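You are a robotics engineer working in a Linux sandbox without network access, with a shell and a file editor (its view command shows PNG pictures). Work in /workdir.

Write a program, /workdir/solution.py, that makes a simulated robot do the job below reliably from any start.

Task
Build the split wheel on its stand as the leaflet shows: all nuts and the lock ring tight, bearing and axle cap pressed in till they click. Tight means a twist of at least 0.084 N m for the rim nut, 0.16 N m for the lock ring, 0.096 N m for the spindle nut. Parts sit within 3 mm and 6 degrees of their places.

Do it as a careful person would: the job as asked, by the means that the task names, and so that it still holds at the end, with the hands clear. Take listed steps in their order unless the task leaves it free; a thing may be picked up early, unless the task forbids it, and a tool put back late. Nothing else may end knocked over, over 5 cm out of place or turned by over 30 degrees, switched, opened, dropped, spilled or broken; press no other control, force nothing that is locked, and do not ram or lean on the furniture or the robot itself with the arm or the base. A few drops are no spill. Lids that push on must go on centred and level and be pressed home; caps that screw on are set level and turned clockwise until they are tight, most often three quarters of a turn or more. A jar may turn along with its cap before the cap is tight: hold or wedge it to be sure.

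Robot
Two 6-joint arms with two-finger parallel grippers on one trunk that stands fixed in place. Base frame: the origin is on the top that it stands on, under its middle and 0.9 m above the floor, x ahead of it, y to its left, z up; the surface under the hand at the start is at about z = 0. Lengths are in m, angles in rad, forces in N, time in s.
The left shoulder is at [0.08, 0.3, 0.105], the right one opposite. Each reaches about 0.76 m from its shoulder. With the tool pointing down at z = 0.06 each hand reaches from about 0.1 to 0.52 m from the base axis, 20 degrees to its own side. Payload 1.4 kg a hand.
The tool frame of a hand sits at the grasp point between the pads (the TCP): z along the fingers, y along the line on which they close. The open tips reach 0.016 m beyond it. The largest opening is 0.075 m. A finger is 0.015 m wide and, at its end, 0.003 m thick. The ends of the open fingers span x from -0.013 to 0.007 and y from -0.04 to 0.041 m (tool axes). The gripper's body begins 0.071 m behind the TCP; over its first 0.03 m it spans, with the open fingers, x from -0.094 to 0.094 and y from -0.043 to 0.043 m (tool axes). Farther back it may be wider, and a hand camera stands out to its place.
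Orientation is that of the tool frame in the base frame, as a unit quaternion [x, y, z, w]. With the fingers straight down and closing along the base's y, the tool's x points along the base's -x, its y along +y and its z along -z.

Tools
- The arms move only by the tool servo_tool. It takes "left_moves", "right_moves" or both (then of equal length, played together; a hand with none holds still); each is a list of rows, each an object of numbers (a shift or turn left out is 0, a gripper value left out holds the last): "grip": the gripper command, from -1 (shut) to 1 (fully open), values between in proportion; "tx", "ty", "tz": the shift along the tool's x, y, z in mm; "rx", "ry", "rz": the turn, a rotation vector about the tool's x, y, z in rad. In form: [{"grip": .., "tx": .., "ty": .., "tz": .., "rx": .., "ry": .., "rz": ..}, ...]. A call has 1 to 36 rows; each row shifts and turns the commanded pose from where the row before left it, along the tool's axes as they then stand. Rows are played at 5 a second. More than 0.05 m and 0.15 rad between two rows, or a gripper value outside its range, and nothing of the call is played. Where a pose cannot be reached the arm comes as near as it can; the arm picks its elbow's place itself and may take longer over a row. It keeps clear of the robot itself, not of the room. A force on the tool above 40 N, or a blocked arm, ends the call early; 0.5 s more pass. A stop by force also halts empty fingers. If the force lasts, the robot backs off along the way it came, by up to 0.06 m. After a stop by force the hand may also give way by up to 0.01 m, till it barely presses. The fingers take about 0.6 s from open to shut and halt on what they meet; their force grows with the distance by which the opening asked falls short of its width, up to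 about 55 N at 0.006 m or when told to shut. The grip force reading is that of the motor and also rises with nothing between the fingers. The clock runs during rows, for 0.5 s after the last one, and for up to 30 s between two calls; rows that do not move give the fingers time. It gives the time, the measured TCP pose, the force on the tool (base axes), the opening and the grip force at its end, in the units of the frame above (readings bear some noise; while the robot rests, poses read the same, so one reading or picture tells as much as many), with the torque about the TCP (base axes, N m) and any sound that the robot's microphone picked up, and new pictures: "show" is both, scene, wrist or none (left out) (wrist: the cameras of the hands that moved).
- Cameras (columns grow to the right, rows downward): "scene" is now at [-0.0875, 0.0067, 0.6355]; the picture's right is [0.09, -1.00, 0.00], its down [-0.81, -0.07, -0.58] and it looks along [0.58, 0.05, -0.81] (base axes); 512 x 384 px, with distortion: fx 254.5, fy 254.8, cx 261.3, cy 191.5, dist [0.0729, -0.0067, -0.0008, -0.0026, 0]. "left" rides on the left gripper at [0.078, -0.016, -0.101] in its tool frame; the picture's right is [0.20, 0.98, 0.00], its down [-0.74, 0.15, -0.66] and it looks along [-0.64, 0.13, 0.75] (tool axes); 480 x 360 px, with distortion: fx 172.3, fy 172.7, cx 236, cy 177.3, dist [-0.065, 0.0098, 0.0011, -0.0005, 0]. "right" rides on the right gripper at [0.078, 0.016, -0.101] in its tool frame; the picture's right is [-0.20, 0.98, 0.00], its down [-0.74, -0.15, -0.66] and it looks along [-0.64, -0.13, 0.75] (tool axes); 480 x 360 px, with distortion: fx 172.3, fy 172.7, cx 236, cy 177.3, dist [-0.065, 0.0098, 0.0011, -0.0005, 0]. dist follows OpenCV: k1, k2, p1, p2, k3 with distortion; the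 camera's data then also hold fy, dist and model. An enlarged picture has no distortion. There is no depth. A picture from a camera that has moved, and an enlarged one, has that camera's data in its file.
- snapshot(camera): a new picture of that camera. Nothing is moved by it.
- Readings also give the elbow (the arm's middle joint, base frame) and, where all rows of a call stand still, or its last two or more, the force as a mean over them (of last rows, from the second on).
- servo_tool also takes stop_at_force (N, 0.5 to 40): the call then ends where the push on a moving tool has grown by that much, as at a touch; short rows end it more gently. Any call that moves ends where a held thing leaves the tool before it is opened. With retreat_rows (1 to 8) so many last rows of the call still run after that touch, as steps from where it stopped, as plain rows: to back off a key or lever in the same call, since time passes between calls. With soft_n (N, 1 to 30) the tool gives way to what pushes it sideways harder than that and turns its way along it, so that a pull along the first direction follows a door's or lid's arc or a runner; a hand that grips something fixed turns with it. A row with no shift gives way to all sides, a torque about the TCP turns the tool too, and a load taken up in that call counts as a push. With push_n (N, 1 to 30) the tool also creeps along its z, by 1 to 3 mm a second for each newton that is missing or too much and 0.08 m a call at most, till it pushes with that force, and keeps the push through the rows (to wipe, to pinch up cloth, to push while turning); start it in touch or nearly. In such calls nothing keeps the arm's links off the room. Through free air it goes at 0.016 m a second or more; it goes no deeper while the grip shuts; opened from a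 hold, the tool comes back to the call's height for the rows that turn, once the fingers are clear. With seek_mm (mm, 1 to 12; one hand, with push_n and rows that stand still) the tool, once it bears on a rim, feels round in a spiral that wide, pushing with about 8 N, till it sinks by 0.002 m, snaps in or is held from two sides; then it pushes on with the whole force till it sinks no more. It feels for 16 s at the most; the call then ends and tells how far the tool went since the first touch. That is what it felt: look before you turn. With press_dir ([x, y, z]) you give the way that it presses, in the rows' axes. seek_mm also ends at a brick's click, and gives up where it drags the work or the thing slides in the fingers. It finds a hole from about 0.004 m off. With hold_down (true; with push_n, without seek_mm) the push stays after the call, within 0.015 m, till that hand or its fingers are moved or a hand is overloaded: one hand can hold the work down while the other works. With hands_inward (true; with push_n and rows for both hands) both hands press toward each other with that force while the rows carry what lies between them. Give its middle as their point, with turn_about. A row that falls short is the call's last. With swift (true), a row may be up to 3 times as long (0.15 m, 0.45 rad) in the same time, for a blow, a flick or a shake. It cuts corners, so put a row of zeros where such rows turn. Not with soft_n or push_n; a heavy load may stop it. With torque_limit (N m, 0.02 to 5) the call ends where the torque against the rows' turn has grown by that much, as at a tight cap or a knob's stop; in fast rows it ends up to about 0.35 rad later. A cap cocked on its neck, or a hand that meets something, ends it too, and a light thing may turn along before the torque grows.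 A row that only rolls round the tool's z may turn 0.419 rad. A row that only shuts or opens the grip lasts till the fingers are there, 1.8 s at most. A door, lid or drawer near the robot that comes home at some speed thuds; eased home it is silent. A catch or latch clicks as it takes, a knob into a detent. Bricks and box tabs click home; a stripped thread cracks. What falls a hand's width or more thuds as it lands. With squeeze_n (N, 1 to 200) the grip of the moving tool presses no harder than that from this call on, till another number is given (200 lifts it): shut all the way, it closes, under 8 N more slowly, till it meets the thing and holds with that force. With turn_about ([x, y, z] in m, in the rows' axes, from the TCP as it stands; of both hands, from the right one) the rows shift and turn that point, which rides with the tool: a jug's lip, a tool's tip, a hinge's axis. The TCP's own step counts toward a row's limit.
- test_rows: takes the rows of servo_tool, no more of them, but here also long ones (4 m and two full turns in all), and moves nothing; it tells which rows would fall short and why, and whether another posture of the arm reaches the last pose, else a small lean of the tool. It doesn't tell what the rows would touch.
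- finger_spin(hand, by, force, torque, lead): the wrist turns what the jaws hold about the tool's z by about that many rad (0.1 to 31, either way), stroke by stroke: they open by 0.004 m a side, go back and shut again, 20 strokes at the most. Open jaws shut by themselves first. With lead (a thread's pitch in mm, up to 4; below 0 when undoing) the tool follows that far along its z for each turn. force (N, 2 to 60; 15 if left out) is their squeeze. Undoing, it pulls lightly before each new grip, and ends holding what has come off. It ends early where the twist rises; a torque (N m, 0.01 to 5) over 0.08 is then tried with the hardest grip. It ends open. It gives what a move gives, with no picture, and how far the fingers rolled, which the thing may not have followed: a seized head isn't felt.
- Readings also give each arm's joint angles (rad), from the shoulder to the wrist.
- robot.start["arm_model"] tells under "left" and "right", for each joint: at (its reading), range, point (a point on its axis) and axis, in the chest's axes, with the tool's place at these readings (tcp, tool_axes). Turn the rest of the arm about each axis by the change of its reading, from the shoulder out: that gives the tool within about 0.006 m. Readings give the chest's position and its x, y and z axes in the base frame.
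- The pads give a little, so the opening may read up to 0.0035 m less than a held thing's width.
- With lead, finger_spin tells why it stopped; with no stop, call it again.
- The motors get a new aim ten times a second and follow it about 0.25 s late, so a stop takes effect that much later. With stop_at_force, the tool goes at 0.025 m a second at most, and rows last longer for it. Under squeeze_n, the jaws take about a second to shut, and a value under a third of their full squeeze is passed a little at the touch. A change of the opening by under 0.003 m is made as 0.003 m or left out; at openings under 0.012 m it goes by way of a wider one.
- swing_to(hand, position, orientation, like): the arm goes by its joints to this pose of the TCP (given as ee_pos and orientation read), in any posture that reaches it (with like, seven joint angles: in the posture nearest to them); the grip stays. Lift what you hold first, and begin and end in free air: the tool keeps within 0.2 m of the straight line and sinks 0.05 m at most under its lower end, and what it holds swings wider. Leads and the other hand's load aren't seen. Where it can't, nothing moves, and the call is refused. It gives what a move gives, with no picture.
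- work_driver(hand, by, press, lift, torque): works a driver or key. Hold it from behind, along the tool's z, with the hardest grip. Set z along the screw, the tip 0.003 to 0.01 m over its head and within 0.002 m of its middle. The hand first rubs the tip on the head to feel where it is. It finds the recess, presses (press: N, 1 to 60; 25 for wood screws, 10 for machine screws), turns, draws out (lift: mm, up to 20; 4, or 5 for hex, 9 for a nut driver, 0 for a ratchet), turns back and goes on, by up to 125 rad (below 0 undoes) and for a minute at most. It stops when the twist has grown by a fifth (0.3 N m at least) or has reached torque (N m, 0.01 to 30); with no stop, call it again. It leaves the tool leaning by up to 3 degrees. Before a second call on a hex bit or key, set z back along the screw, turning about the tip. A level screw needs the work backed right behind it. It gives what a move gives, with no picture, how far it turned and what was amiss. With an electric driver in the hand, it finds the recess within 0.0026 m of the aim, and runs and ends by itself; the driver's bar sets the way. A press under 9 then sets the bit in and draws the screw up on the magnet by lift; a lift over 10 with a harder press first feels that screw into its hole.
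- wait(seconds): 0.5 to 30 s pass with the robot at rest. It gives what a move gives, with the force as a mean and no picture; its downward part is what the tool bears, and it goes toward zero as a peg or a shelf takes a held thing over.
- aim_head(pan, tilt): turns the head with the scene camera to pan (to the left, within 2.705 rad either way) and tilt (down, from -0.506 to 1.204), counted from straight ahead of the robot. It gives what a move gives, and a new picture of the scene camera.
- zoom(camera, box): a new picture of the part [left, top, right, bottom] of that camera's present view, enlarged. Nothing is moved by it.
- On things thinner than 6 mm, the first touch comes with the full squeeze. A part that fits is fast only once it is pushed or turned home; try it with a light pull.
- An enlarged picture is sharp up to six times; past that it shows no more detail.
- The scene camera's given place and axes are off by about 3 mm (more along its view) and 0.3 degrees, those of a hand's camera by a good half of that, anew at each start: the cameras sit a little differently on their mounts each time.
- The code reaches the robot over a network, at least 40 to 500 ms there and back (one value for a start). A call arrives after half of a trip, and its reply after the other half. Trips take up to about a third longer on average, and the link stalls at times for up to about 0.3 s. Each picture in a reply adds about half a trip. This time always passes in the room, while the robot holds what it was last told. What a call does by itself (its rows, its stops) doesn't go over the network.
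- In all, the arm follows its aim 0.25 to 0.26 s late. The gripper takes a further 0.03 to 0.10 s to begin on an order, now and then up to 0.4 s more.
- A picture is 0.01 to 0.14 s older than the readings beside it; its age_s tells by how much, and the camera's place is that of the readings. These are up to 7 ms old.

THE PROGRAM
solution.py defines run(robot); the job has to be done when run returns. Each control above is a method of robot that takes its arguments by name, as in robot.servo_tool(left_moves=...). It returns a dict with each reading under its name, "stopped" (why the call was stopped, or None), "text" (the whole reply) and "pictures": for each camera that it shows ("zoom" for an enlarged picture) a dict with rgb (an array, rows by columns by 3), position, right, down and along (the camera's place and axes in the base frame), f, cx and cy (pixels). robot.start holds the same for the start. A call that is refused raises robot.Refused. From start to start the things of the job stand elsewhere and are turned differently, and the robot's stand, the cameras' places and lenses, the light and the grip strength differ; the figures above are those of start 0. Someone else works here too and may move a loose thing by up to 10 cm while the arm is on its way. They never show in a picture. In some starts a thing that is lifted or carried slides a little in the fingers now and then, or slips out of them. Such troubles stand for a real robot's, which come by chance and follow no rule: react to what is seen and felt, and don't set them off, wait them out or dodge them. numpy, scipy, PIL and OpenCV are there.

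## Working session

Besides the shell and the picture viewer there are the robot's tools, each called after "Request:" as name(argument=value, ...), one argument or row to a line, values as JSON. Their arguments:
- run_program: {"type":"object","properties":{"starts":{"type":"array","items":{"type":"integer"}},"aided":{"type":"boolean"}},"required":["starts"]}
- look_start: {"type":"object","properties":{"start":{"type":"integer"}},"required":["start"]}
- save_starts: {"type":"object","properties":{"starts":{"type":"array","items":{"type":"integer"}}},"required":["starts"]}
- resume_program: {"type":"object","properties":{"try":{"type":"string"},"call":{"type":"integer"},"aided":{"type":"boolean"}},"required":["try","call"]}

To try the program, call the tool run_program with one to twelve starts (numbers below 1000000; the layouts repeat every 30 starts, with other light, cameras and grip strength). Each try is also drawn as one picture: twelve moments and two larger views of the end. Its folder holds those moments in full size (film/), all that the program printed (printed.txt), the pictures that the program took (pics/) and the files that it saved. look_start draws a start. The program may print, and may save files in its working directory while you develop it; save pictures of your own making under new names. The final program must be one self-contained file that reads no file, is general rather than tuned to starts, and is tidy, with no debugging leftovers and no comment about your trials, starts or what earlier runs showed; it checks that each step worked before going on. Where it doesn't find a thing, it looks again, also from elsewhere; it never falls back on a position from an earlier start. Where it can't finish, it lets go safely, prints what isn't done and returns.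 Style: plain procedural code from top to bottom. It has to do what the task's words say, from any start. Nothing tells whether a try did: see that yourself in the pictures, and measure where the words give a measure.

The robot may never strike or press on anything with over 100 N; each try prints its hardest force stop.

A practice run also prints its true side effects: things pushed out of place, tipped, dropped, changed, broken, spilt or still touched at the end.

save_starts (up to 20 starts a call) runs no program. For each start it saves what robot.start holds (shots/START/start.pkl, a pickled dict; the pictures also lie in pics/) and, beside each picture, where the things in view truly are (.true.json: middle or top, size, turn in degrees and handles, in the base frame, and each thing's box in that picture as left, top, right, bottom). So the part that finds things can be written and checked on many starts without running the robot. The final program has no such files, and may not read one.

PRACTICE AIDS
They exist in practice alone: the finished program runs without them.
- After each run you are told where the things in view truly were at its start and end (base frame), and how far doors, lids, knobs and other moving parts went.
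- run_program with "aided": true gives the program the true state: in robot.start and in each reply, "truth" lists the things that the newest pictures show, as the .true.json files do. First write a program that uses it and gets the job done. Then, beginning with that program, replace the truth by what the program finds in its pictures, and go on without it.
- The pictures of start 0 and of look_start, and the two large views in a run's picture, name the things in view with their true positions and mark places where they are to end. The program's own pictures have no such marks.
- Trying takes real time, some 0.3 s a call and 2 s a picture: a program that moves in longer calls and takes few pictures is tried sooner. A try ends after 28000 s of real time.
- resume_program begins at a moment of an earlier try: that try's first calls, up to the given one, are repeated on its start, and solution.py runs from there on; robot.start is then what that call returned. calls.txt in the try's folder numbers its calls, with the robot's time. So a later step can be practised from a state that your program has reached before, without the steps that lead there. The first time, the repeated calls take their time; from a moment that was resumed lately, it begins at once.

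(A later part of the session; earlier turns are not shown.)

Request:
run_program(
  starts=[0,1,2,3,6,7],
  aided=true,
)

```text
start 0: the program ran to its end; ended at 864 s after 366 calls; force stops 0; side effects: none; picture: runs/023_start0/film.png
truly, at the start (base frame, m): solid tyre middle [0.324, 0.294, 0.028], turned -90.0 degrees; outer rim middle [0.352, -0.178, 0.019], turned -90.0 degrees; rim washer middle [0.272, 0.422, 0.019], turned -90.0 degrees; rim washer middle [0.312, 0.422, 0.019], turned -90.0 degrees; rim washer middle [0.352, 0.422, 0.019], turned -90.0 degrees; disc spacer middle [0.244, -0.01, 0.013], turned -90.0 degrees; brake rotor middle [0.262, -0.279, 0.024], turned -90.0 degrees; spacer tube middle [0.24, -0.158, 0.028], turned -90.0 degrees; axle spacer middle [0.308, -0.07, 0.014], turned -90.0 degrees; wide washer middle [0.23, 0.176, 0.02], turned -90.0 degrees; rim nut middle [0.36, -0.018, 0.014], turned -90.0 degrees; rim nut middle [0.36, -0.062, 0.014], turned -90.0 degrees; rim nut middle [0.402, -0.018, 0.014], turned -90.0 degrees; rim nut middle [0.402, -0.062, 0.014], turned -90.0 degrees; lock ring middle [0.244, -0.08, 0.014], turned -90.0 degrees; hub bearing middle [0.308, -0.022, 0.013], turned -90.0 degrees
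truly, at the end (base frame, m): solid tyre middle [0.314, 0.093, 0.047], turned -86.0 degrees; outer rim middle [0.352, -0.178, 0.019], turned -90.0 degrees; rim washer middle [0.272, 0.422, 0.019], turned -90.0 degrees; rim washer middle [0.312, 0.422, 0.019], turned -90.0 degrees; rim washer middle [0.352, 0.422, 0.019], turned -90.0 degrees; disc spacer middle [0.244, -0.01, 0.013], turned -90.0 degrees; brake rotor middle [0.262, -0.279, 0.024], turned -90.0 degrees; spacer tube middle [0.24, -0.158, 0.028], turned -90.0 degrees; axle spacer middle [0.308, -0.07, 0.014], turned -90.0 degrees; wide washer middle [0.23, 0.176, 0.02], turned -90.0 degrees; rim nut middle [0.277, 0.22, 0.014], turned -120.0 degrees; rim nut middle [0.36, -0.062, 0.014], turned -90.0 degrees; rim nut middle [0.376, 0.003, 0.014], turned -63.0 degrees; rim nut middle [0.402, -0.062, 0.014], turned -90.0 degrees; lock ring middle [0.244, -0.08, 0.014], turned -90.0 degrees; hub bearing middle [0.308, -0.022, 0.013], turned -90.0 degrees
153 EXP freed rim nut
365 EXP failed rim nut the rim nut is nowhere to be seen
end 366 863.5

start 1: the program ran to its end; ended at 278 s after 145 calls; force stops 1, the hardest at 43 N; side effects: none; picture: runs/023_start1/film.png
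truly, at the start (base frame, m): solid tyre middle [0.324, 0.294, 0.028], turned -90.0 degrees; outer rim middle [0.352, -0.178, 0.019], turned -90.0 degrees; rim washer middle [0.272, 0.422, 0.019], turned -90.0 degrees; rim washer middle [0.312, 0.422, 0.019], turned -90.0 degrees; rim washer middle [0.352, 0.422, 0.019], turned -90.0 degrees; disc spacer middle [0.244, -0.01, 0.013], turned -90.0 degrees; brake rotor middle [0.262, -0.279, 0.024], turned -90.0 degrees; spacer tube middle [0.24, -0.158, 0.028], turned -90.0 degrees; axle spacer middle [0.308, -0.07, 0.014], turned -90.0 degrees; wide washer middle [0.23, 0.176, 0.02], turned -90.0 degrees; rim nut middle [0.36, -0.018, 0.014], turned -90.0 degrees; rim nut middle [0.36, -0.062, 0.014], turned -90.0 degrees; rim nut middle [0.402, -0.018, 0.014], turned -90.0 degrees; rim nut middle [0.402, -0.062, 0.014], turned -90.0 degrees; lock ring middle [0.244, -0.08, 0.014], turned -90.0 degrees; hub bearing middle [0.308, -0.022, 0.013], turned -90.0 degrees
truly, at the end (base frame, m): solid tyre middle [0.314, 0.091, 0.047], turned -103.0 degrees; outer rim middle [0.352, -0.178, 0.019], turned -90.0 degrees; rim washer middle [0.272, 0.422, 0.019], turned -90.0 degrees; rim washer middle [0.312, 0.422, 0.019], turned -90.0 degrees; rim washer middle [0.352, 0.422, 0.019], turned -90.0 degrees; disc spacer middle [0.244, -0.01, 0.013], turned -90.0 degrees; brake rotor middle [0.262, -0.279, 0.024], turned -90.0 degrees; spacer tube middle [0.24, -0.158, 0.028], turned -90.0 degrees; axle spacer middle [0.308, -0.07, 0.014], turned -90.0 degrees; wide washer middle [0.23, 0.176, 0.02], turned -90.0 degrees; rim nut middle [0.369, 0.214, 0.014], turned -105.0 degrees; lock ring middle [0.244, -0.08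, 0.014], turned -90.0 degrees; hub bearing middle [0.274, 0.227, 0.013], turned 5.0 degrees; spindle nut middle [0.233, 0.384, 0.014], turned 60.0 degrees; axle cap middle [0.402, 0.186, 0.016], turned -90.0 degrees; wheel hub bearing middle [0.26, -0.56, 0.041], slid to 0.0 (shut 0.0, open 0.007)
truly, parts that move: wheel hub bearing slides from 0 (shut) to 7 (open) mm: 0 at the start, 0 to 0 on the way, 0 at the end
117 EXP freed rim nut
144 EXP freed hub bearing
end 145 278.0

start 2: the program ran to its end; ended at 504 s after 238 calls; force stops 0; side effects: none; picture: runs/023_start2/film.png
truly, at the start (base frame, m): solid tyre middle [0.324, 0.294, 0.028], turned -90.0 degrees; outer rim middle [0.352, -0.178, 0.019], turned -90.0 degrees; rim washer middle [0.272, 0.422, 0.019], turned -90.0 degrees; rim washer middle [0.312, 0.422, 0.019], turned -90.0 degrees; rim washer middle [0.352, 0.422, 0.019], turned -90.0 degrees; rim washer middle [0.392, 0.422, 0.019], turned -90.0 degrees; disc spacer middle [0.244, -0.01, 0.013], turned -90.0 degrees; brake rotor middle [0.262, -0.279, 0.024], turned -90.0 degrees; spacer tube middle [0.24, -0.158, 0.028], turned -90.0 degrees; axle spacer middle [0.308, -0.07, 0.014], turned -90.0 degrees; wide washer middle [0.23, 0.176, 0.02], turned -90.0 degrees; rim nut middle [0.36, -0.062, 0.014], turned -90.0 degrees; rim nut middle [0.402, -0.018, 0.014], turned -90.0 degrees; rim nut middle [0.402, -0.062, 0.014], turned -90.0 degrees; lock ring middle [0.244, -0.08, 0.014], turned -90.0 degrees; hub bearing middle [0.308, -0.022, 0.013], turned -90.0 degrees
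truly, at the end (base frame, m): solid tyre middle [0.313, 0.093, 0.047], turned -122.0 degrees; outer rim middle [0.352, -0.178, 0.019], turned -90.0 degrees; rim washer middle [0.272, 0.422, 0.019], turned -90.0 degrees; rim washer middle [0.312, 0.422, 0.019], turned -90.0 degrees; rim washer middle [0.352, 0.422, 0.019], turned -90.0 degrees; rim washer middle [0.392, 0.422, 0.019], turned -90.0 degrees; disc spacer middle [0.244, -0.01, 0.013], turned -90.0 degrees; brake rotor middle [0.262, -0.279, 0.024], turned -90.0 degrees; spacer tube middle [0.24, -0.158, 0.028], turned -90.0 degrees; axle spacer middle [0.299, 0.003, 0.014], turned 179.0 degrees; wide washer middle [0.23, 0.176, 0.02], turned -90.0 degrees; rim nut middle [0.36, -0.018, 0.014], turned -90.0 degrees; rim nut middle [0.352, 0.22, 0.014], turned -105.0 degrees; rim nut middle [0.384, 0.017, 0.014], turned 82.0 degrees; lock ring middle [0.244, -0.08, 0.014], turned -90.0 degrees; hub bearing middle [0.297, -0.049, 0.013], turned -15.0 degrees
123 EXP freed rim nut
237 EXP freed axle spacer
end 238 503.4

start 3: the program ran to its end; ended at 960 s after 340 calls; force stops 0; side effects: none; picture: runs/023_start3/film.png
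truly, at the start (base frame, m): solid tyre middle [0.324, 0.294, 0.028], turned -90.0 degrees; outer rim middle [0.352, -0.178, 0.019], turned -90.0 degrees; rim washer middle [0.272, 0.422, 0.019], turned -90.0 degrees; rim washer middle [0.312, 0.422, 0.019], turned -90.0 degrees; rim washer middle [0.352, 0.422, 0.019], turned -90.0 degrees; disc spacer middle [0.244, -0.01, 0.013], turned -90.0 degrees; brake rotor middle [0.262, -0.279, 0.024], turned -90.0 degrees; spacer tube middle [0.24, -0.158, 0.028], turned -90.0 degrees; axle spacer middle [0.308, -0.07, 0.014], turned -90.0 degrees; wide washer middle [0.23, 0.176, 0.02], turned -90.0 degrees; rim nut middle [0.36, -0.062, 0.014], turned -90.0 degrees; rim nut middle [0.402, -0.018, 0.014], turned -90.0 degrees; rim nut middle [0.402, -0.062, 0.014], turned -90.0 degrees; lock ring middle [0.244, -0.08, 0.014], turned -90.0 degrees; hub bearing middle [0.308, -0.022, 0.013], turned -90.0 degrees; spindle nut middle [0.219, 0.114, 0.014], turned -90.0 degrees
truly, at the end (base frame, m): solid tyre middle [0.314, 0.092, 0.047], turned -87.0 degrees; outer rim middle [0.352, -0.178, 0.019], turned -90.0 degrees; rim washer middle [0.272, 0.422, 0.019], turned -90.0 degrees; rim washer middle [0.312, 0.422, 0.019], turned -90.0 degrees; rim washer middle [0.352, 0.422, 0.019], turned -90.0 degrees; disc spacer middle [0.244, -0.01, 0.013], turned -90.0 degrees; brake rotor middle [0.262, -0.279, 0.024], turned -90.0 degrees; spacer tube middle [0.24, -0.158, 0.028], turned -90.0 degrees; axle spacer middle [0.308, -0.07, 0.014], turned -90.0 degrees; wide washer middle [0.23, 0.176, 0.02], turned -90.0 degrees; rim nut middle [0.396, 0.157, 0.014], turned 15.0 degrees; rim nut middle [0.402, -0.018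, 0.014], turned -90.0 degrees; lock ring middle [0.244, -0.08, 0.014], turned -90.0 degrees; hub bearing middle [0.275, 0.227, 0.013], turned 15.0 degrees; spindle nut middle [0.235, 0.385, 0.014], turned 60.0 degrees; axle cap middle [0.418, 0.145, 0.018], turned -140.0 degrees
47 EXP setup failed rim nut the rim nut could not be fitted
204 EXP freed rim nut
339 EXP failed axle cap the axle cap is nowhere to be seen
end 340 959.9

start 6: the program ran to its end; ended at 246 s after 129 calls; force stops 0; side effects: none; picture: runs/023_start6/film.png
truly, at the start (base frame, m): solid tyre middle [0.324, 0.294, 0.028], turned -90.0 degrees; outer rim middle [0.352, -0.178, 0.019], turned -90.0 degrees; rim washer middle [0.272, 0.422, 0.019], turned -90.0 degrees; rim washer middle [0.312, 0.422, 0.019], turned -90.0 degrees; rim washer middle [0.352, 0.422, 0.019], turned -90.0 degrees; rim washer middle [0.392, 0.422, 0.019], turned -90.0 degrees; disc spacer middle [0.244, -0.01, 0.013], turned -90.0 degrees; brake rotor middle [0.262, -0.279, 0.024], turned -90.0 degrees; spacer tube middle [0.24, -0.158, 0.028], turned -90.0 degrees; axle spacer middle [0.308, -0.07, 0.014], turned -90.0 degrees; wide washer middle [0.23, 0.176, 0.02], turned -90.0 degrees; rim nut middle [0.36, -0.018, 0.014], turned -90.0 degrees; rim nut middle [0.36, -0.062, 0.014], turned -90.0 degrees; rim nut middle [0.402, -0.018, 0.014], turned -90.0 degrees; rim nut middle [0.402, -0.062, 0.014], turned -90.0 degrees; lock ring middle [0.244, -0.08, 0.014], turned -90.0 degrees
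truly, at the end (base frame, m): solid tyre middle [0.315, 0.091, 0.047], turned -149.0 degrees; outer rim middle [0.352, -0.178, 0.019], turned -90.0 degrees; rim washer middle [0.272, 0.422, 0.019], turned -90.0 degrees; rim washer middle [0.312, 0.422, 0.019], turned -90.0 degrees; rim washer middle [0.352, 0.422, 0.019], turned -90.0 degrees; rim washer middle [0.392, 0.422, 0.019], turned -90.0 degrees; disc spacer middle [0.244, -0.01, 0.013], turned -90.0 degrees; brake rotor middle [0.262, -0.279, 0.024], turned -90.0 degrees; spacer tube middle [0.24, -0.158, 0.028], turned -90.0 degrees; axle spacer middle [0.308, -0.07, 0.014], turned -90.0 degrees; wide washer middle [0.256, 0.219, 0.011], turned 46.0 degrees; rim nut middle [0.309, 0.226, 0.014], turned 15.0 degrees; rim nut middle [0.39, 0.018, 0.014], turned -75.0 degrees; rim nut middle [0.402, -0.062, 0.014], turned -90.0 degrees; lock ring middle [0.244, -0.08, 0.014], turned -90.0 degrees; hub bearing middle [0.308, -0.022, 0.013], turned -90.0 degrees
101 EXP freed rim nut
128 EXP freed wide washer
end 129 246.1

start 7: the program ran to its end; ended at 403 s after 161 calls; force stops 0; side effects: none; picture: runs/023_start7/film.png
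truly, at the start (base frame, m): solid tyre middle [0.324, 0.294, 0.028], turned -90.0 degrees; outer rim middle [0.352, -0.178, 0.019], turned -90.0 degrees; rim washer middle [0.272, 0.422, 0.019], turned -90.0 degrees; rim washer middle [0.312, 0.422, 0.019], turned -90.0 degrees; rim washer middle [0.352, 0.422, 0.019], turned -90.0 degrees; rim washer middle [0.392, 0.422, 0.019], turned -90.0 degrees; disc spacer middle [0.244, -0.01, 0.013], turned -90.0 degrees; brake rotor middle [0.262, -0.279, 0.024], turned -90.0 degrees; spacer tube middle [0.24, -0.158, 0.028], turned -90.0 degrees; axle spacer middle [0.308, -0.07, 0.014], turned -90.0 degrees; wide washer middle [0.23, 0.176, 0.02], turned -90.0 degrees; rim nut middle [0.36, -0.018, 0.014], turned -90.0 degrees; rim nut middle [0.36, -0.062, 0.014], turned -90.0 degrees; rim nut middle [0.402, -0.018, 0.014], turned -90.0 degrees; rim nut middle [0.402, -0.062, 0.014], turned -90.0 degrees; lock ring middle [0.244, -0.08, 0.014], turned -90.0 degrees
truly, at the end (base frame, m): solid tyre middle [0.314, 0.092, 0.047], turned -122.0 degrees; outer rim middle [0.352, -0.178, 0.019], turned -90.0 degrees; rim washer middle [0.272, 0.422, 0.019], turned -90.0 degrees; rim washer middle [0.312, 0.422, 0.019], turned -90.0 degrees; rim washer middle [0.352, 0.422, 0.019], turned -90.0 degrees; rim washer middle [0.392, 0.422, 0.019], turned -90.0 degrees; disc spacer middle [0.291, 0.269, 0.013], turned 18.0 degrees; brake rotor middle [0.262, -0.279, 0.024], turned -90.0 degrees; spacer tube middle [0.24, -0.158, 0.028], turned -90.0 degrees; axle spacer middle [0.308, -0.07, 0.014], turned -90.0 degrees; wide washer middle [0.23, 0.176, 0.02], turned -90.0 degrees; rim nut middle [0.36, -0.018, 0.014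], turned -90.0 degrees; rim nut middle [0.36, -0.062, 0.014], turned -90.0 degrees; rim nut middle [0.274, 0.219, 0.014], turned 30.0 degrees; rim nut middle [0.38, 0.011, 0.016], turned 49.0 degrees; lock ring middle [0.244, -0.08, 0.014], turned -90.0 degrees
145 EXP freed rim nut
160 EXP freed disc spacer
end 161 402.4
```

```bash
cd /workdir; for s in 0 1; do echo "=== $s"; grep -nE "PRINT|NUDGE|plan_nudge|RELOCATE|find |CHECKPOINT|RESULT|force" runs/023_start$s/log.txt | cut -c1-230 | head -70; done
```

```text
=== 0
9:  13    8.8 find hub [313.2 94.9 9.0] yaw 0 lean 0 TRUTH  0.7s
10:  13    8.8 find tyre [322.7 297.2 9.0] yaw -0 lean 0 TRUTH [324.0 294.0 28.0] t0 y-90.0 0.4s
11:  13    8.8 find outer rim [352.2 -174.8 9.0] yaw 0 lean 0 TRUTH [352.0 -178.0 19.0] t0 y-90.0 0.5s
12:  13    8.8 find brake rotor [262.2 -275.9 19.0] yaw -0 lean 0 TRUTH [262.0 -279.0 24.0] t0 y-90.0 0.9s
13:  13    8.8 find disc spacer [243.8 -7.3 9.0] yaw -0 lean 0 TRUTH [244.0 -10.0 13.0] t0 y-90.0 0.3s
14:  13    8.8 find axle spacer [307.9 -67.0 9.0] yaw -0 lean 0 TRUTH [308.0 -70.0 14.0] t0 y-90.0 0.4s
15:  13    8.8 find spacer tube [240.3 -155.4 9.0] yaw -0 lean 0 TRUTH [240.0 -158.0 28.0] t0 y-90.0 0.4s
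16:  13    8.8 find axle cap [401.1 189.4 9.0] yaw -0 lean 0 TRUTH  0.5s
17:  13    8.8 find rim nut [359.7 -14.8 9.0] yaw 0 lean 0 TRUTH [360.0 -18.0 14.0] t0 y-90.0 0.5s
18:  13    8.8 find rim nut [401.7 -14.5 9.0] yaw -1 lean 0 TRUTH [402.0 -18.0 14.0] t0 y-90.0 0.5s
19:  13    8.8 find rim nut [359.9 -58.8 9.0] yaw -2 lean 0 TRUTH [360.0 -62.0 14.0] t0 y-90.0 0.5s
20:  13    8.8 find rim nut [401.9 -58.6 9.0] yaw -2 lean 0 TRUTH [402.0 -62.0 14.0] t0 y-90.0 0.5s
21:  13    8.8 find hub bearing [307.7 -19.2 9.0] yaw -0 lean 0 TRUTH  0.4s
22:  13    8.8 find lock ring [243.9 -77.3 9.0] yaw 6 lean 0 TRUTH [244.0 -80.0 14.0] t0 y-90.0 0.7s
23:  13    8.8 find spindle nut [218.2 116.8 9.0] yaw 2 lean 0 TRUTH  0.9s
24:  13    8.8 find wide washer [228.7 179.0 18.0] yaw -0 lean 0 TRUTH [230.0 176.0 20.0] t0 y-90.0 0.8s
25:  13    8.8 find rim washer [270.2 425.3 18.0] yaw -0 lean 0 TRUTH [272.0 422.0 19.0] t0 y-90.0 0.9s
26:  13    8.8 find rim washer [390.2 425.7 18.0] yaw -0 lean 0 TRUTH [392.0 422.0 19.0] t0 y-90.0 1.1s
27:  13    8.8 find rim washer [310.2 425.4 18.0] yaw -0 lean 0 TRUTH [312.0 422.0 19.0] t0 y-90.0 1.1s
28:  13    8.8 find rim washer [350.2 425.6 18.0] yaw -0 lean 0 TRUTH [352.0 422.0 19.0] t0 y-90.0 1.2s
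40:  18   35.1 CHECKPOINT spindle nut
41:  18   35.1 RELOCATE spindle nut
73:  32   61.9 RESULT spindle nut [-81.2 290.9 -109.0 0.00 0.00 149.7] TRUTH 
74:  32   61.9 CHECKPOINT rim nut
75:  32   61.9 RELOCATE rim nut
107:  46   87.4 RESULT rim nut [33.0 -103.8 -61.0 0.00 0.00 14.7] TRUTH [382.0 23.0 24.0] t0 y-76.0
108:  46   87.4 CHECKPOINT rim nut
109:  46   87.4 RELOCATE rim nut
141:  60  107.6 RESULT rim nut [-9.0 -126.6 -61.0 0.00 0.00 14.7] TRUTH [339.0 2.0 22.0] t1 y-76.0
142:  60  107.6 CHECKPOINT tyre
193:  81  144.2 RESULT tyre [0.38 0.35 -0.09 -0.36 0.13 0.35] TRUTH [314.0 93.0 47.0] t0 y-86.0
194:  81  144.2 CHECKPOINT rim nut
195:  81  144.2 RELOCATE rim nut
197:  81  144.2  =plan_nudge rim nut -> nudge right [378.2 15.6 35.2] yaw 18 lean 58 by [0.00 -39.0 0.00] sink 6.0 blind 0 cost 16.1  8.5s
198:  81  144.2  NUDGE rim nut nudge right [378.2 15.6 35.2] yaw 18 lean 58 by [0.00 -39.0 0.00] sink 6.0 blind 0 cost 16.1
233:  98  188.7  find rim nut [383.4 10.4 15.3] yaw 92 lean 90 TRUTH [383.0 12.0 16.0] t90 y75.0 1.8s
234:  98  188.7 RELOCATE rim nut
236:  98  188.7  =plan_nudge rim nut -> nudge right [383.3 11.0 41.7] yaw 3 lean 28 by [0.00 -24.0 0.00] sink 6.0 blind 0 cost 13.7  2.7s
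237:  98  188.7  NUDGE rim nut nudge right [383.3 11.0 41.7] yaw 3 lean 28 by [0.00 -24.0 0.00] sink 6.0 blind 0 cost 13.7
257: 107  208.7  find rim nut [383.0 10.0 15.5] yaw 93 lean 90 TRUTH [383.0 12.0 16.0] t90 y139.0 1.1s
258: 107  208.7 RELOCATE rim nut
260: 107  208.7  =plan_nudge rim nut -> nudge right [382.8 10.6 41.9] yaw 3 lean 28 by [0.00 -24.0 0.00] sink 6.0 blind 0 cost 13.7  3.3s
261: 107  208.7  NUDGE rim nut nudge right [382.8 10.6 41.9] yaw 3 lean 28 by [0.00 -24.0 0.00] sink 6.0 blind 0 cost 13.7
284: 118  230.2  find rim nut [382.9 10.1 15.5] yaw 92 lean 90 TRUTH [383.0 12.0 16.0] t90 y139.0 1.0s
285: 118  230.2 RELOCATE rim nut
287: 118  230.2  =plan_nudge rim nut -> nudge right [382.7 10.7 41.9] yaw 3 lean 28 by [0.00 -24.0 0.00] sink 6.0 blind 0 cost 13.7  3.6s
288: 118  230.2  NUDGE rim nut nudge right [382.7 10.7 41.9] yaw 3 lean 28 by [0.00 -24.0 0.00] sink 6.0 blind 0 cost 13.7
305: 125  246.4  find rim nut [382.9 10.3 15.5] yaw 93 lean 90 TRUTH [383.0 12.0 16.0] t90 y75.0 1.2s
306: 125  246.4 RELOCATE rim nut
308: 125  246.4  =plan_nudge rim nut -> nudge right [382.6 10.9 41.9] yaw 3 lean 28 by [0.00 -24.0 0.00] sink 6.0 blind 0 cost 13.6  3.5s
309: 125  246.4  NUDGE rim nut nudge right [382.6 10.9 41.9] yaw 3 lean 28 by [0.00 -24.0 0.00] sink 6.0 blind 0 cost 13.6
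326: 132  262.9  find rim nut [382.8 4.5 9.0] yaw -2 lean 0 TRUTH [383.0 1.0 14.0] t180 y86.0 0.4s
327: 132  262.9 RELOCATE rim nut
370: 153  308.6 RESULT rim nut [-75.3 92.2 -61.0 0.00 0.00 149.7] TRUTH [275.0 221.0 23.0] t179 y-120.0
371: 153  308.6 PRINT EXP freed rim nut
372: 153  308.6 CHECKPOINT rim nut
373: 153  308.6 RELOCATE rim nut
375: 153  308.6  =plan_nudge rim nut -> nudge right [304.0 2.1 23.8] yaw -15 lean 48 by [37.7 -10.1 0.00] sink 0.0 blind 0 cost 7.4  2.6s
376: 153  308.6  NUDGE rim nut nudge right [304.0 2.1 23.8] yaw -15 lean 48 by [37.7 -10.1 0.00] sink 0.0 blind 0 cost 7.4
395: 161  328.9  find rim nut [354.2 4.0 9.0] yaw -28 lean 0 TRUTH [354.0 1.0 14.0] t0 y-62.0 0.3s
396: 161  328.9 RELOCATE rim nut
398: 161  328.9  =plan_nudge rim nut -> nudge right [319.0 2.2 23.8] yaw -15 lean 48 by [28.0 -7.5 0.00] sink 0.0 blind 0 cost 8.0  4.0s
399: 161  328.9  NUDGE rim nut nudge right [319.0 2.2 23.8] yaw -15 lean 48 by [28.0 -7.5 0.00] sink 0.0 blind 0 cost 8.0
416: 168  344.7  find rim nut [358.6 3.5 9.0] yaw -25 lean 0 TRUTH [359.0 1.0 14.0] t0 y-61.0 0.4s
417: 168  344.7 RELOCATE rim nut
419: 168  344.7  =plan_nudge rim nut -> nudge right [323.3 1.7 23.8] yaw -15 lean 48 by [23.2 -6.2 0.00] sink 0.0 blind 0 cost 8.7  3.1s
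420: 168  344.7  NUDGE rim nut nudge right [323.3 1.7 23.8] yaw -15 lean 48 by [23.2 -6.2 0.00] sink 0.0 blind 0 cost 8.7
437: 175  358.9  find rim nut [359.7 3.9 9.0] yaw -27 lean 0 TRUTH [360.0 1.0 14.0] t0 y-60.0 0.5s
438: 175  358.9 RELOCATE rim nut
440: 175  358.9  =plan_nudge rim nut -> nudge right [324.5 2.0 23.8] yaw -15 lean 48 by [23.2 -6.2 0.00] sink 0.0 blind 0 cost 8.9  3.8s
=== 1
9:  13    8.5 find hub [314.4 94.2 9.0] yaw -0 lean 0 TRUTH  0.7s
10:  13    8.5 find tyre [325.3 296.4 9.0] yaw -0 lean 0 TRUTH [324.0 294.0 28.0] t0 y-90.0 0.5s
11:  13    8.5 find outer rim [351.5 -175.8 9.0] yaw -0 lean 0 TRUTH [352.0 -178.0 19.0] t0 y-90.0 0.6s
12:  13    8.5 find brake rotor [260.8 -276.3 19.0] yaw -0 lean 0 TRUTH [262.0 -279.0 24.0] t0 y-90.0 0.9s
13:  13    8.5 find disc spacer [244.1 -7.7 9.0] yaw -0 lean 0 TRUTH [244.0 -10.0 13.0] t0 y-90.0 0.3s
14:  13    8.5 find axle spacer [307.9 -67.7 9.0] yaw -0 lean 0 TRUTH [308.0 -70.0 14.0] t0 y-90.0 0.4s
15:  13    8.5 find spacer tube [239.6 -155.5 9.0] yaw -0 lean 0 TRUTH [240.0 -158.0 28.0] t0 y-90.0 0.4s
16:  13    8.5 find axle cap [403.1 188.0 9.0] yaw -0 lean 0 TRUTH  0.4s
17:  13    8.5 find rim nut [359.9 -59.9 9.0] yaw -2 lean 0 TRUTH [360.0 -62.0 14.0] t0 y-90.0 0.5s
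18:  13    8.5 find rim nut [402.0 -60.1 9.0] yaw -1 lean 0 TRUTH [402.0 -62.0 14.0] t0 y-90.0 0.5s
19:  13    8.5 find rim nut [402.2 -16.1 9.0] yaw -0 lean 0 TRUTH [402.0 -18.0 14.0] t0 y-90.0 0.5s
20:  13    8.5 find rim nut [360.0 -15.9 9.0] yaw -1 lean 0 TRUTH [360.0 -18.0 14.0] t0 y-90.0 0.4s
21:  13    8.5 find hub bearing [308.0 -19.8 9.0] yaw -0 lean 0 TRUTH  0.4s
22:  13    8.5 find lock ring [243.8 -77.5 9.0] yaw 6 lean 0 TRUTH [244.0 -80.0 14.0] t0 y-90.0 0.8s
23:  13    8.5 find spindle nut [219.5 116.6 9.0] yaw 1 lean 0 TRUTH  0.9s
24:  13    8.5 find wide washer [230.5 178.5 18.0] yaw -0 lean 0 TRUTH [230.0 176.0 20.0] t0 y-90.0 0.6s
25:  13    8.5 find rim washer [353.8 424.5 18.0] yaw -0 lean 0 TRUTH [352.0 422.0 19.0] t0 y-90.0 0.8s
26:  13    8.5 find rim washer [273.8 424.7 18.0] yaw -0 lean 0 TRUTH [272.0 422.0 19.0] t0 y-90.0 0.9s
27:  13    8.5 find rim washer [313.8 424.6 18.0] yaw -0 lean 0 TRUTH [312.0 422.0 19.0] t0 y-90.0 0.9s
28:  13    8.5 find rim washer [393.9 424.4 18.0] yaw -0 lean 0 TRUTH [392.0 422.0 19.0] t0 y-90.0 1.0s
40:  18   35.5 CHECKPOINT spindle nut
41:  18   35.5 RELOCATE spindle nut
73:  32   62.3 RESULT spindle nut [-79.3 292.0 -109.0 0.00 0.00 150.1] TRUTH 
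74:  32   62.3 CHECKPOINT rim nut
75:  32   62.3 RELOCATE rim nut
107:  46   94.2 RESULT rim nut [52.1 -97.0 -61.0 -0.00 -0.00 -175.8] TRUTH [399.0 30.0 23.0] t30 y94.0
108:  46   94.2 CHECKPOINT hub bearing
109:  46   94.2 RELOCATE hub bearing
141:  60  118.6 RESULT hub bearing [17.2 -97.9 -88.0 0.00 0.00 0.08] TRUTH [331.0 -5.0 20.0] t0 y-90.0
142:  60  118.6 CHECKPOINT tyre
160:  69  135.7    > l 6  F [0.50 -0.10 6.3] Tq [-0.09 0.03 0.01] w 44.2 gf 0.0 z 64.6 q5,7 [0.95 -0.04] stopped in row 2 (left hand): the force on the tool passed its limit at 43 N (the readings are from after the stop); the comm
161:  69  135.7 PRINT Trouble with the tyre: stopped in row 2 (left hand): the force on the tool passed its limit at 43 N (the readings are from after the stop); the commanded pose is now the measured one.
178:  75  146.1 PRINT Trouble with the tyre: it is not where it was.
186:  78  149.8  find tyre [324.1 294.3 9.0] yaw -0 lean 0 TRUTH [297.0 278.0 28.0] t0 y-90.0 0.2s
240: 101  185.8 RESULT tyre [0.46 0.25 0.57 -0.24 0.16 -16.6] TRUTH [314.0 92.0 47.0] t0 y-103.0
241: 101  185.8 CHECKPOINT rim nut
242: 101  185.8 RELOCATE rim nut
244: 101  185.8  =plan_nudge rim nut -> None  
279: 117  214.2 RESULT rim nut [52.1 -97.0 -61.0 -0.00 -0.00 -175.8] TRUTH [402.0 31.0 14.0] t0 y92.0
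280: 117  214.2 PRINT EXP freed rim nut
281: 117  214.2 CHECKPOINT hub bearing
282: 117  214.2 RELOCATE hub bearing
284: 117  214.2  =plan_nudge hub bearing -> nudge left [358.2 -0.10 28.4] yaw -163 lean 19 by [-37.7 -10.1 0.00] sink 0.0 blind 0 cost 8.9  1.6s
285: 117  214.2  NUDGE hub bearing nudge left [358.2 -0.10 28.4] yaw -163 lean 19 by [-37.7 -10.1 0.00] sink 0.0 blind 0 cost 8.9
311: 130  240.6  find hub bearing [313.6 -8.0 9.0] yaw -0 lean 0 TRUTH [313.0 -10.0 13.0] t0 y-86.0 0.2s
312: 130  240.6 RELOCATE hub bearing
344: 144  273.9 RESULT hub bearing [-38.9 134.3 -88.0 0.00 0.00 90.1] TRUTH [275.0 226.0 22.0] t1 y5.0
345: 144  273.9 PRINT EXP freed hub bearing
346: 144  273.9 PRINT Fitted the tyre.
347: 144  273.9 PRINT Fitted the outer rim.
348: 144  273.9 PRINT Fitted the rim washer.
349: 144  273.9 PRINT Fitted the rim washer.
350: 144  273.9 PRINT Fitted the rim washer.
351: 144  273.9 PRINT Fitted the rim washer.
352: 144  273.9 PRINT Fitted the rim nut.
353: 144  273.9 PRINT Fitted the rim nut.
354: 144  273.9 PRINT Fitted the rim nut.
355: 144  273.9 PRINT Fitted the rim nut.
356: 144  273.9 PRINT Fitted the disc spacer.
357: 144  273.9 PRINT Fitted the brake rotor.
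358: 144  273.9 PRINT Fitted the lock ring.
359: 144  273.9 PRINT Fitted the spacer tube.
360: 144  273.9 PRINT Fitted the hub bearing.
361: 144  273.9 PRINT Fitted the axle spacer.
362: 144  273.9 PRINT Fitted the wide washer.
363: 144  273.9 PRINT Fitted the spindle nut.
364: 144  273.9 PRINT Fitted the axle cap.
```

```bash
cd /workdir; sed -n 142,200p runs/023_start1/log.txt | cut -c1-330
```

```text
  60  118.6 CHECKPOINT tyre
  60  118.6 =plan_carry tyre tyre -> plan left cost 1.3 pitch 0  1.6s
  60  118.6 TAKE tyre plan left cost 1.3 pitch 0
  60  118.6  CALL_UP left
  60  118.6   PARK right
  61  125.8   > l 20  F [-0.20 0.70 0.70] Tq [-0.01 0.02 -0.02] w 44.2 gf 0.0 z 75.1 q5,7 [1.1 -0.04]  
  61  125.8  =travel left [305.5 370.5 76.0] yaw 15 0.0445 -> None miss [1.8 -0.49 0.86 -0.15 0.21 -0.06] lag [1.8 -0.53 0.81] 
  62  125.8  look m=0.46 n=443 dtool [-0.56 0.96 0.04 -0.14 -0.08 0.11] | tyre m=0.26 n=311 d [-1.6 -12.0 -0.03 0.00 0.00 0.00] TRUTH [298.0 278.0 28.0] t0 y-90.0 m=0.67 n=462 dtool [22.4 14.7 0.71 0.27 -0.22 1.5] | tyre m=0.99 n=288 d [-1.1 -1.3 0.02 0.00 0.00 0.00] TRUTH [298.0 278.0 28.0] t0 y-90.0  
  63  129.1   > l 8  F [1.5 3.2 14.8] Tq [-0.29 -0.02 0.05] w 44.1 gf 0.1 z 61.9 q5,7 [0.95 -0.04]  
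  63  129.1  =move left [304.3 369.1 45.0] yaw 15 -> None miss [-13.0 -9.0 -17.8 -1.8 3.9 -0.40] lag [-11.5 -9.4 -17.2] 
  63  129.1  HOME_IN left tyre 2 2.5 1.5
  64  129.1   look m=0.74 n=446 dtool [-0.10 1.5 -0.31 -0.07 0.14 0.25] | tyre m=0.98 n=304 d [-0.53 -0.28 -0.01 0.00 0.00 0.00] TRUTH [298.0 278.0 28.0] t0 y-90.0  
  65  131.5    > l 6  F [0.80 6.3 25.9] Tq [-0.50 -0.09 0.04] w 43.7 gf 0.0 z 58.5 q5,7 [0.94 -0.04]  
  65  131.5   =move left [303.8 368.9 45.0] yaw 15 {'run_up': np.False_} -> None miss [-11.4 -8.6 -14.1 -2.7 3.5 0.17] lag [-11.8 -8.4 -14.5] 
  66  131.5   look m=0.77 n=440 dtool [1.2 0.89 3.0 0.13 -0.59 0.08] | tyre m=0.99 n=309 d [-0.90 -1.0 -0.25 0.00 0.00 0.00] TRUTH [298.0 278.0 28.0] t0 y-90.0  
  67  133.9    > l 6  F [1.0 8.9 38.9] Tq [-0.66 -0.13 0.07] w 43.5 gf 0.0 z 56.2 q5,7 [0.94 -0.04]  
  67  133.9   =move left [302.9 367.8 44.8] yaw 15 {'run_up': np.False_} -> None miss [-12.9 -9.6 -15.1 -2.9 3.5 0.09] lag [-13.3 -9.4 -15.4] 
  68  133.9   look m=0.41 n=433 dtool [-0.03 -0.12 -0.60 -0.19 0.38 0.10] | tyre m=0.44 n=310 d [-0.86 -0.21 -0.11 0.00 0.00 0.00] TRUTH [297.0 278.0 28.0] t0 y-90.0 m=0.76 n=441 dtool [0.88 0.33 2.6 0.30 -0.63 -0.26] | tyre m=0.97 n=311 d [-0.06 -0.31 -0.03 0.00 0.00 0.00] TRUTH [297.0 278.0 28.0] t0 y-90.0  
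  69  135.7    > l 6  F [0.50 -0.10 6.3] Tq [-0.09 0.03 0.01] w 44.2 gf 0.0 z 64.6 q5,7 [0.95 -0.04] stopped in row 2 (left hand): the force on the tool passed its limit at 43 N (the readings are from after the stop); the commanded pose is now the measured one stops so far: 1, the hardest at 43 N | stopped in row 2 (left hand): 
  69  135.7 PRINT Trouble with the tyre: stopped in row 2 (left hand): the force on the tool passed its limit at 43 N (the readings are from after the stop); the commanded pose is now the measured one.
  69  135.7 BACK_OFF left
  70  137.0  > l 1  F [-1.0 0.10 -0.40] Tq [0.05 0.03 0.01] w 52.4 gf 0.1 z 65.4 q5,7 [0.95 -0.05]  stops so far: 1, the hardest at 43 N
  70  137.0  WITHDRAW left
  71  138.8    > l 5  F [-0.70 -0.60 -0.90] Tq [0.01 -0.02 0.01] w 52.4 gf 0.1 z 70.3 q5,7 [1.0 -0.04]  stops so far: 1, the hardest at 43 N
  71  138.8   =move left [319.1 383.6 87.7] yaw 15 -> None miss [4.8 3.3 11.0 1.4 -1.7 -0.11] lag [5.2 3.3 10.9] 
  71  138.8 =plan_carry tyre tyre -> plan left cost 1.3 pitch 0  2.0s
  71  138.8 TAKE tyre plan left cost 1.3 pitch 0
  71  138.8  CALL_UP left
  71  138.8   PARK right
  72  143.2   > l 4  F [-0.60 -0.30 -0.20] Tq [0.00 -0.01 -0.03] w 44.2 gf 0.1 z 71.6 q5,7 [1.1 -0.03]  stops so far: 1, the hardest at 43 N
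  72  143.2  =travel left [302.8 367.5 75.7] yaw 15 0.0445 -> None miss [-0.43 -0.03 -2.6 -0.07 0.45 -0.13] lag [-0.51 -0.03 -2.5] 
  73  143.2  look m=0.34 n=414 dtool [0.06 -0.04 -0.19 0.09 -0.09 -0.15] | tyre m=0.39 n=315 d [2.4 1.1 0.07 0.00 0.00 0.00] TRUTH [297.0 278.0 28.0] t0 y-90.0 m=0.89 n=363 dtool [-0.67 -1.8 -6.6 -0.44 1.1 -0.24] | tyre m=0.98 n=319 d [1.5 0.99 0.04 0.00 0.00 0.00] TRUTH [297.0 278.0 28.0] t0 y-90.0  
  74  146.1   > l 7  F [0.50 0.50 1.2] Tq [-0.07 0.05 0.02] w 44.2 gf 0.1 z 45.3 q5,7 [0.95 -0.02]  stops so far: 1, the hardest at 43 N
  74  146.1  =move left [304.3 368.5 44.8] yaw 15 -> None miss [-1.4 2.2 -0.20 0.17 -0.03 0.11] lag [-2.2 2.1 -2.7] 
  74  146.1  HOME_IN left tyre 2 2.5 1.5
  75  146.1   look m=0.33 n=440 dtool [-2.8 0.58 -0.88 0.09 0.13 0.37] | tyre m=0.41 n=277 d [0.10 -0.01 0.07 0.00 0.00 0.00] TRUTH [297.0 278.0 28.0] t0 y-90.0 m=0.27 n=407 dtool [-18.8 -11.5 -0.28 -1.4 1.9 -0.25] | tyre m=0.21 n=292 d [0.28 0.09 -0.02 0.00 0.00 0.00] TRUTH [297.0 278.0 28.0] t0 y-90.0 UNPLACED UNSEEN
  75  146.1 PRINT Trouble with the tyre: it is not where it was.
  75  146.1 BACK_OFF left
  76  147.9  > l 1  F [0.30 0.50 -0.30] Tq [0.02 0.04 0.02] w 52.4 gf 0.1 z 45.3 q5,7 [0.95 -0.02]  stops so far: 1, the hardest at 43 N
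  76  147.9  WITHDRAW left
  77  149.8    > l 5  F [0.20 -0.20 -0.30] Tq [0.00 -0.03 -0.02] w 52.4 gf 0.0 z 58.7 q5,7 [1.0 -0.02]  stops so far: 1, the hardest at 43 N
  77  149.8   =move left [306.0 366.3 61.0] yaw 15 -> None miss [-0.71 0.57 2.4 0.16 -0.44 0.00] lag [-1.3 0.50 -0.18] 
  77  149.8 LOCATE tyre tyre
  78  149.8  look m=0.21 n=218 dtool [-3.4 -0.46 0.01 0.03 0.07 0.58] m=0.53 n=190 dtool [-19.7 -12.0 1.9 -1.2 1.5 -0.33] UNPLACED 
  78  149.8  find tyre [324.1 294.3 9.0] yaw -0 lean 0 TRUTH [297.0 278.0 28.0] t0 y-90.0 0.2s
  78  149.8 =plan_carry tyre tyre -> plan left cost 1.4 pitch 0  2.0s
  78  149.8 TAKE tyre plan left cost 1.4 pitch 0
  78  149.8  CALL_UP left
  78  149.8   PARK right
  79  154.7   > l 3  F [0.30 -0.50 -0.60] Tq [0.06 0.01 0.00] w 44.2 gf 0.0 z 76.7 q5,7 [1.1 -0.03]  stops so far: 1, the hardest at 43 N
  79  154.7  =travel left [304.3 368.4 76.0] yaw 15 0.0445 -> None miss [-1.2 1.3 -0.90 0.27 0.12 0.11] lag [-1.2 1.3 -0.91] 
  80  154.7  look m=0.80 n=423 dtool [0.40 -0.02 -0.07 0.06 0.07 -0.12] | tyre m=1.00 n=316 d [0.44 0.64 0.05 0.00 0.00 0.00] TRUTH [297.0 278.0 28.0] t0 y-90.0  
  81  157.4   > l 7  F [1.1 0.30 -0.30] Tq [-0.04 0.03 0.00] w 44.2 gf 0.1 z 48.1 q5,7 [0.95 -0.03]  stops so far: 1, the hardest at 43 N
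  81  157.4  =move left [304.7 369.0 45.0] yaw 15 -> None miss [-1.1 -0.05 -2.8 -0.07 0.58 -0.36] lag [-2.4 1.2 -3.6] 
  81  157.4  HOME_IN left tyre 2 2.5 1.5
  82  157.4   look m=0.73 n=427 dtool [-0.02 -0.25 0.27 -0.17 0.02 -0.06] | tyre m=0.98 n=285 d [0.14 -0.09 -0.02 0.00 0.00 0.00] TRUTH [297.0 278.0 28.0] t0 y-90.0  
  83  160.2    > l 8  F [-0.80 0.40 0.30] Tq [0.04 0.02 0.02] w 44.2 gf 0.1 z 43.7 q5,7 [0.94 -0.03]  stops so far: 1, the hardest at 43 N
  83  160.2   =move left [304.9 368.9 45.0] yaw 15 {'run_up': np.True_} -> None miss [0.85 0.17 1.3 -0.18 -0.05 0.07] lag [-1.6 1.3 -2.2] 
  84  160.2   look m=0.66 n=453 dtool [-0.23 0.02 0.14 0.03 -0.00 0.17] | tyre m=0.96 n=276 d [-0.27 -0.03 -0.06 0.00 0.00 0.00] TRUTH [297.0 278.0 28.0] t0 y-90.0  
```

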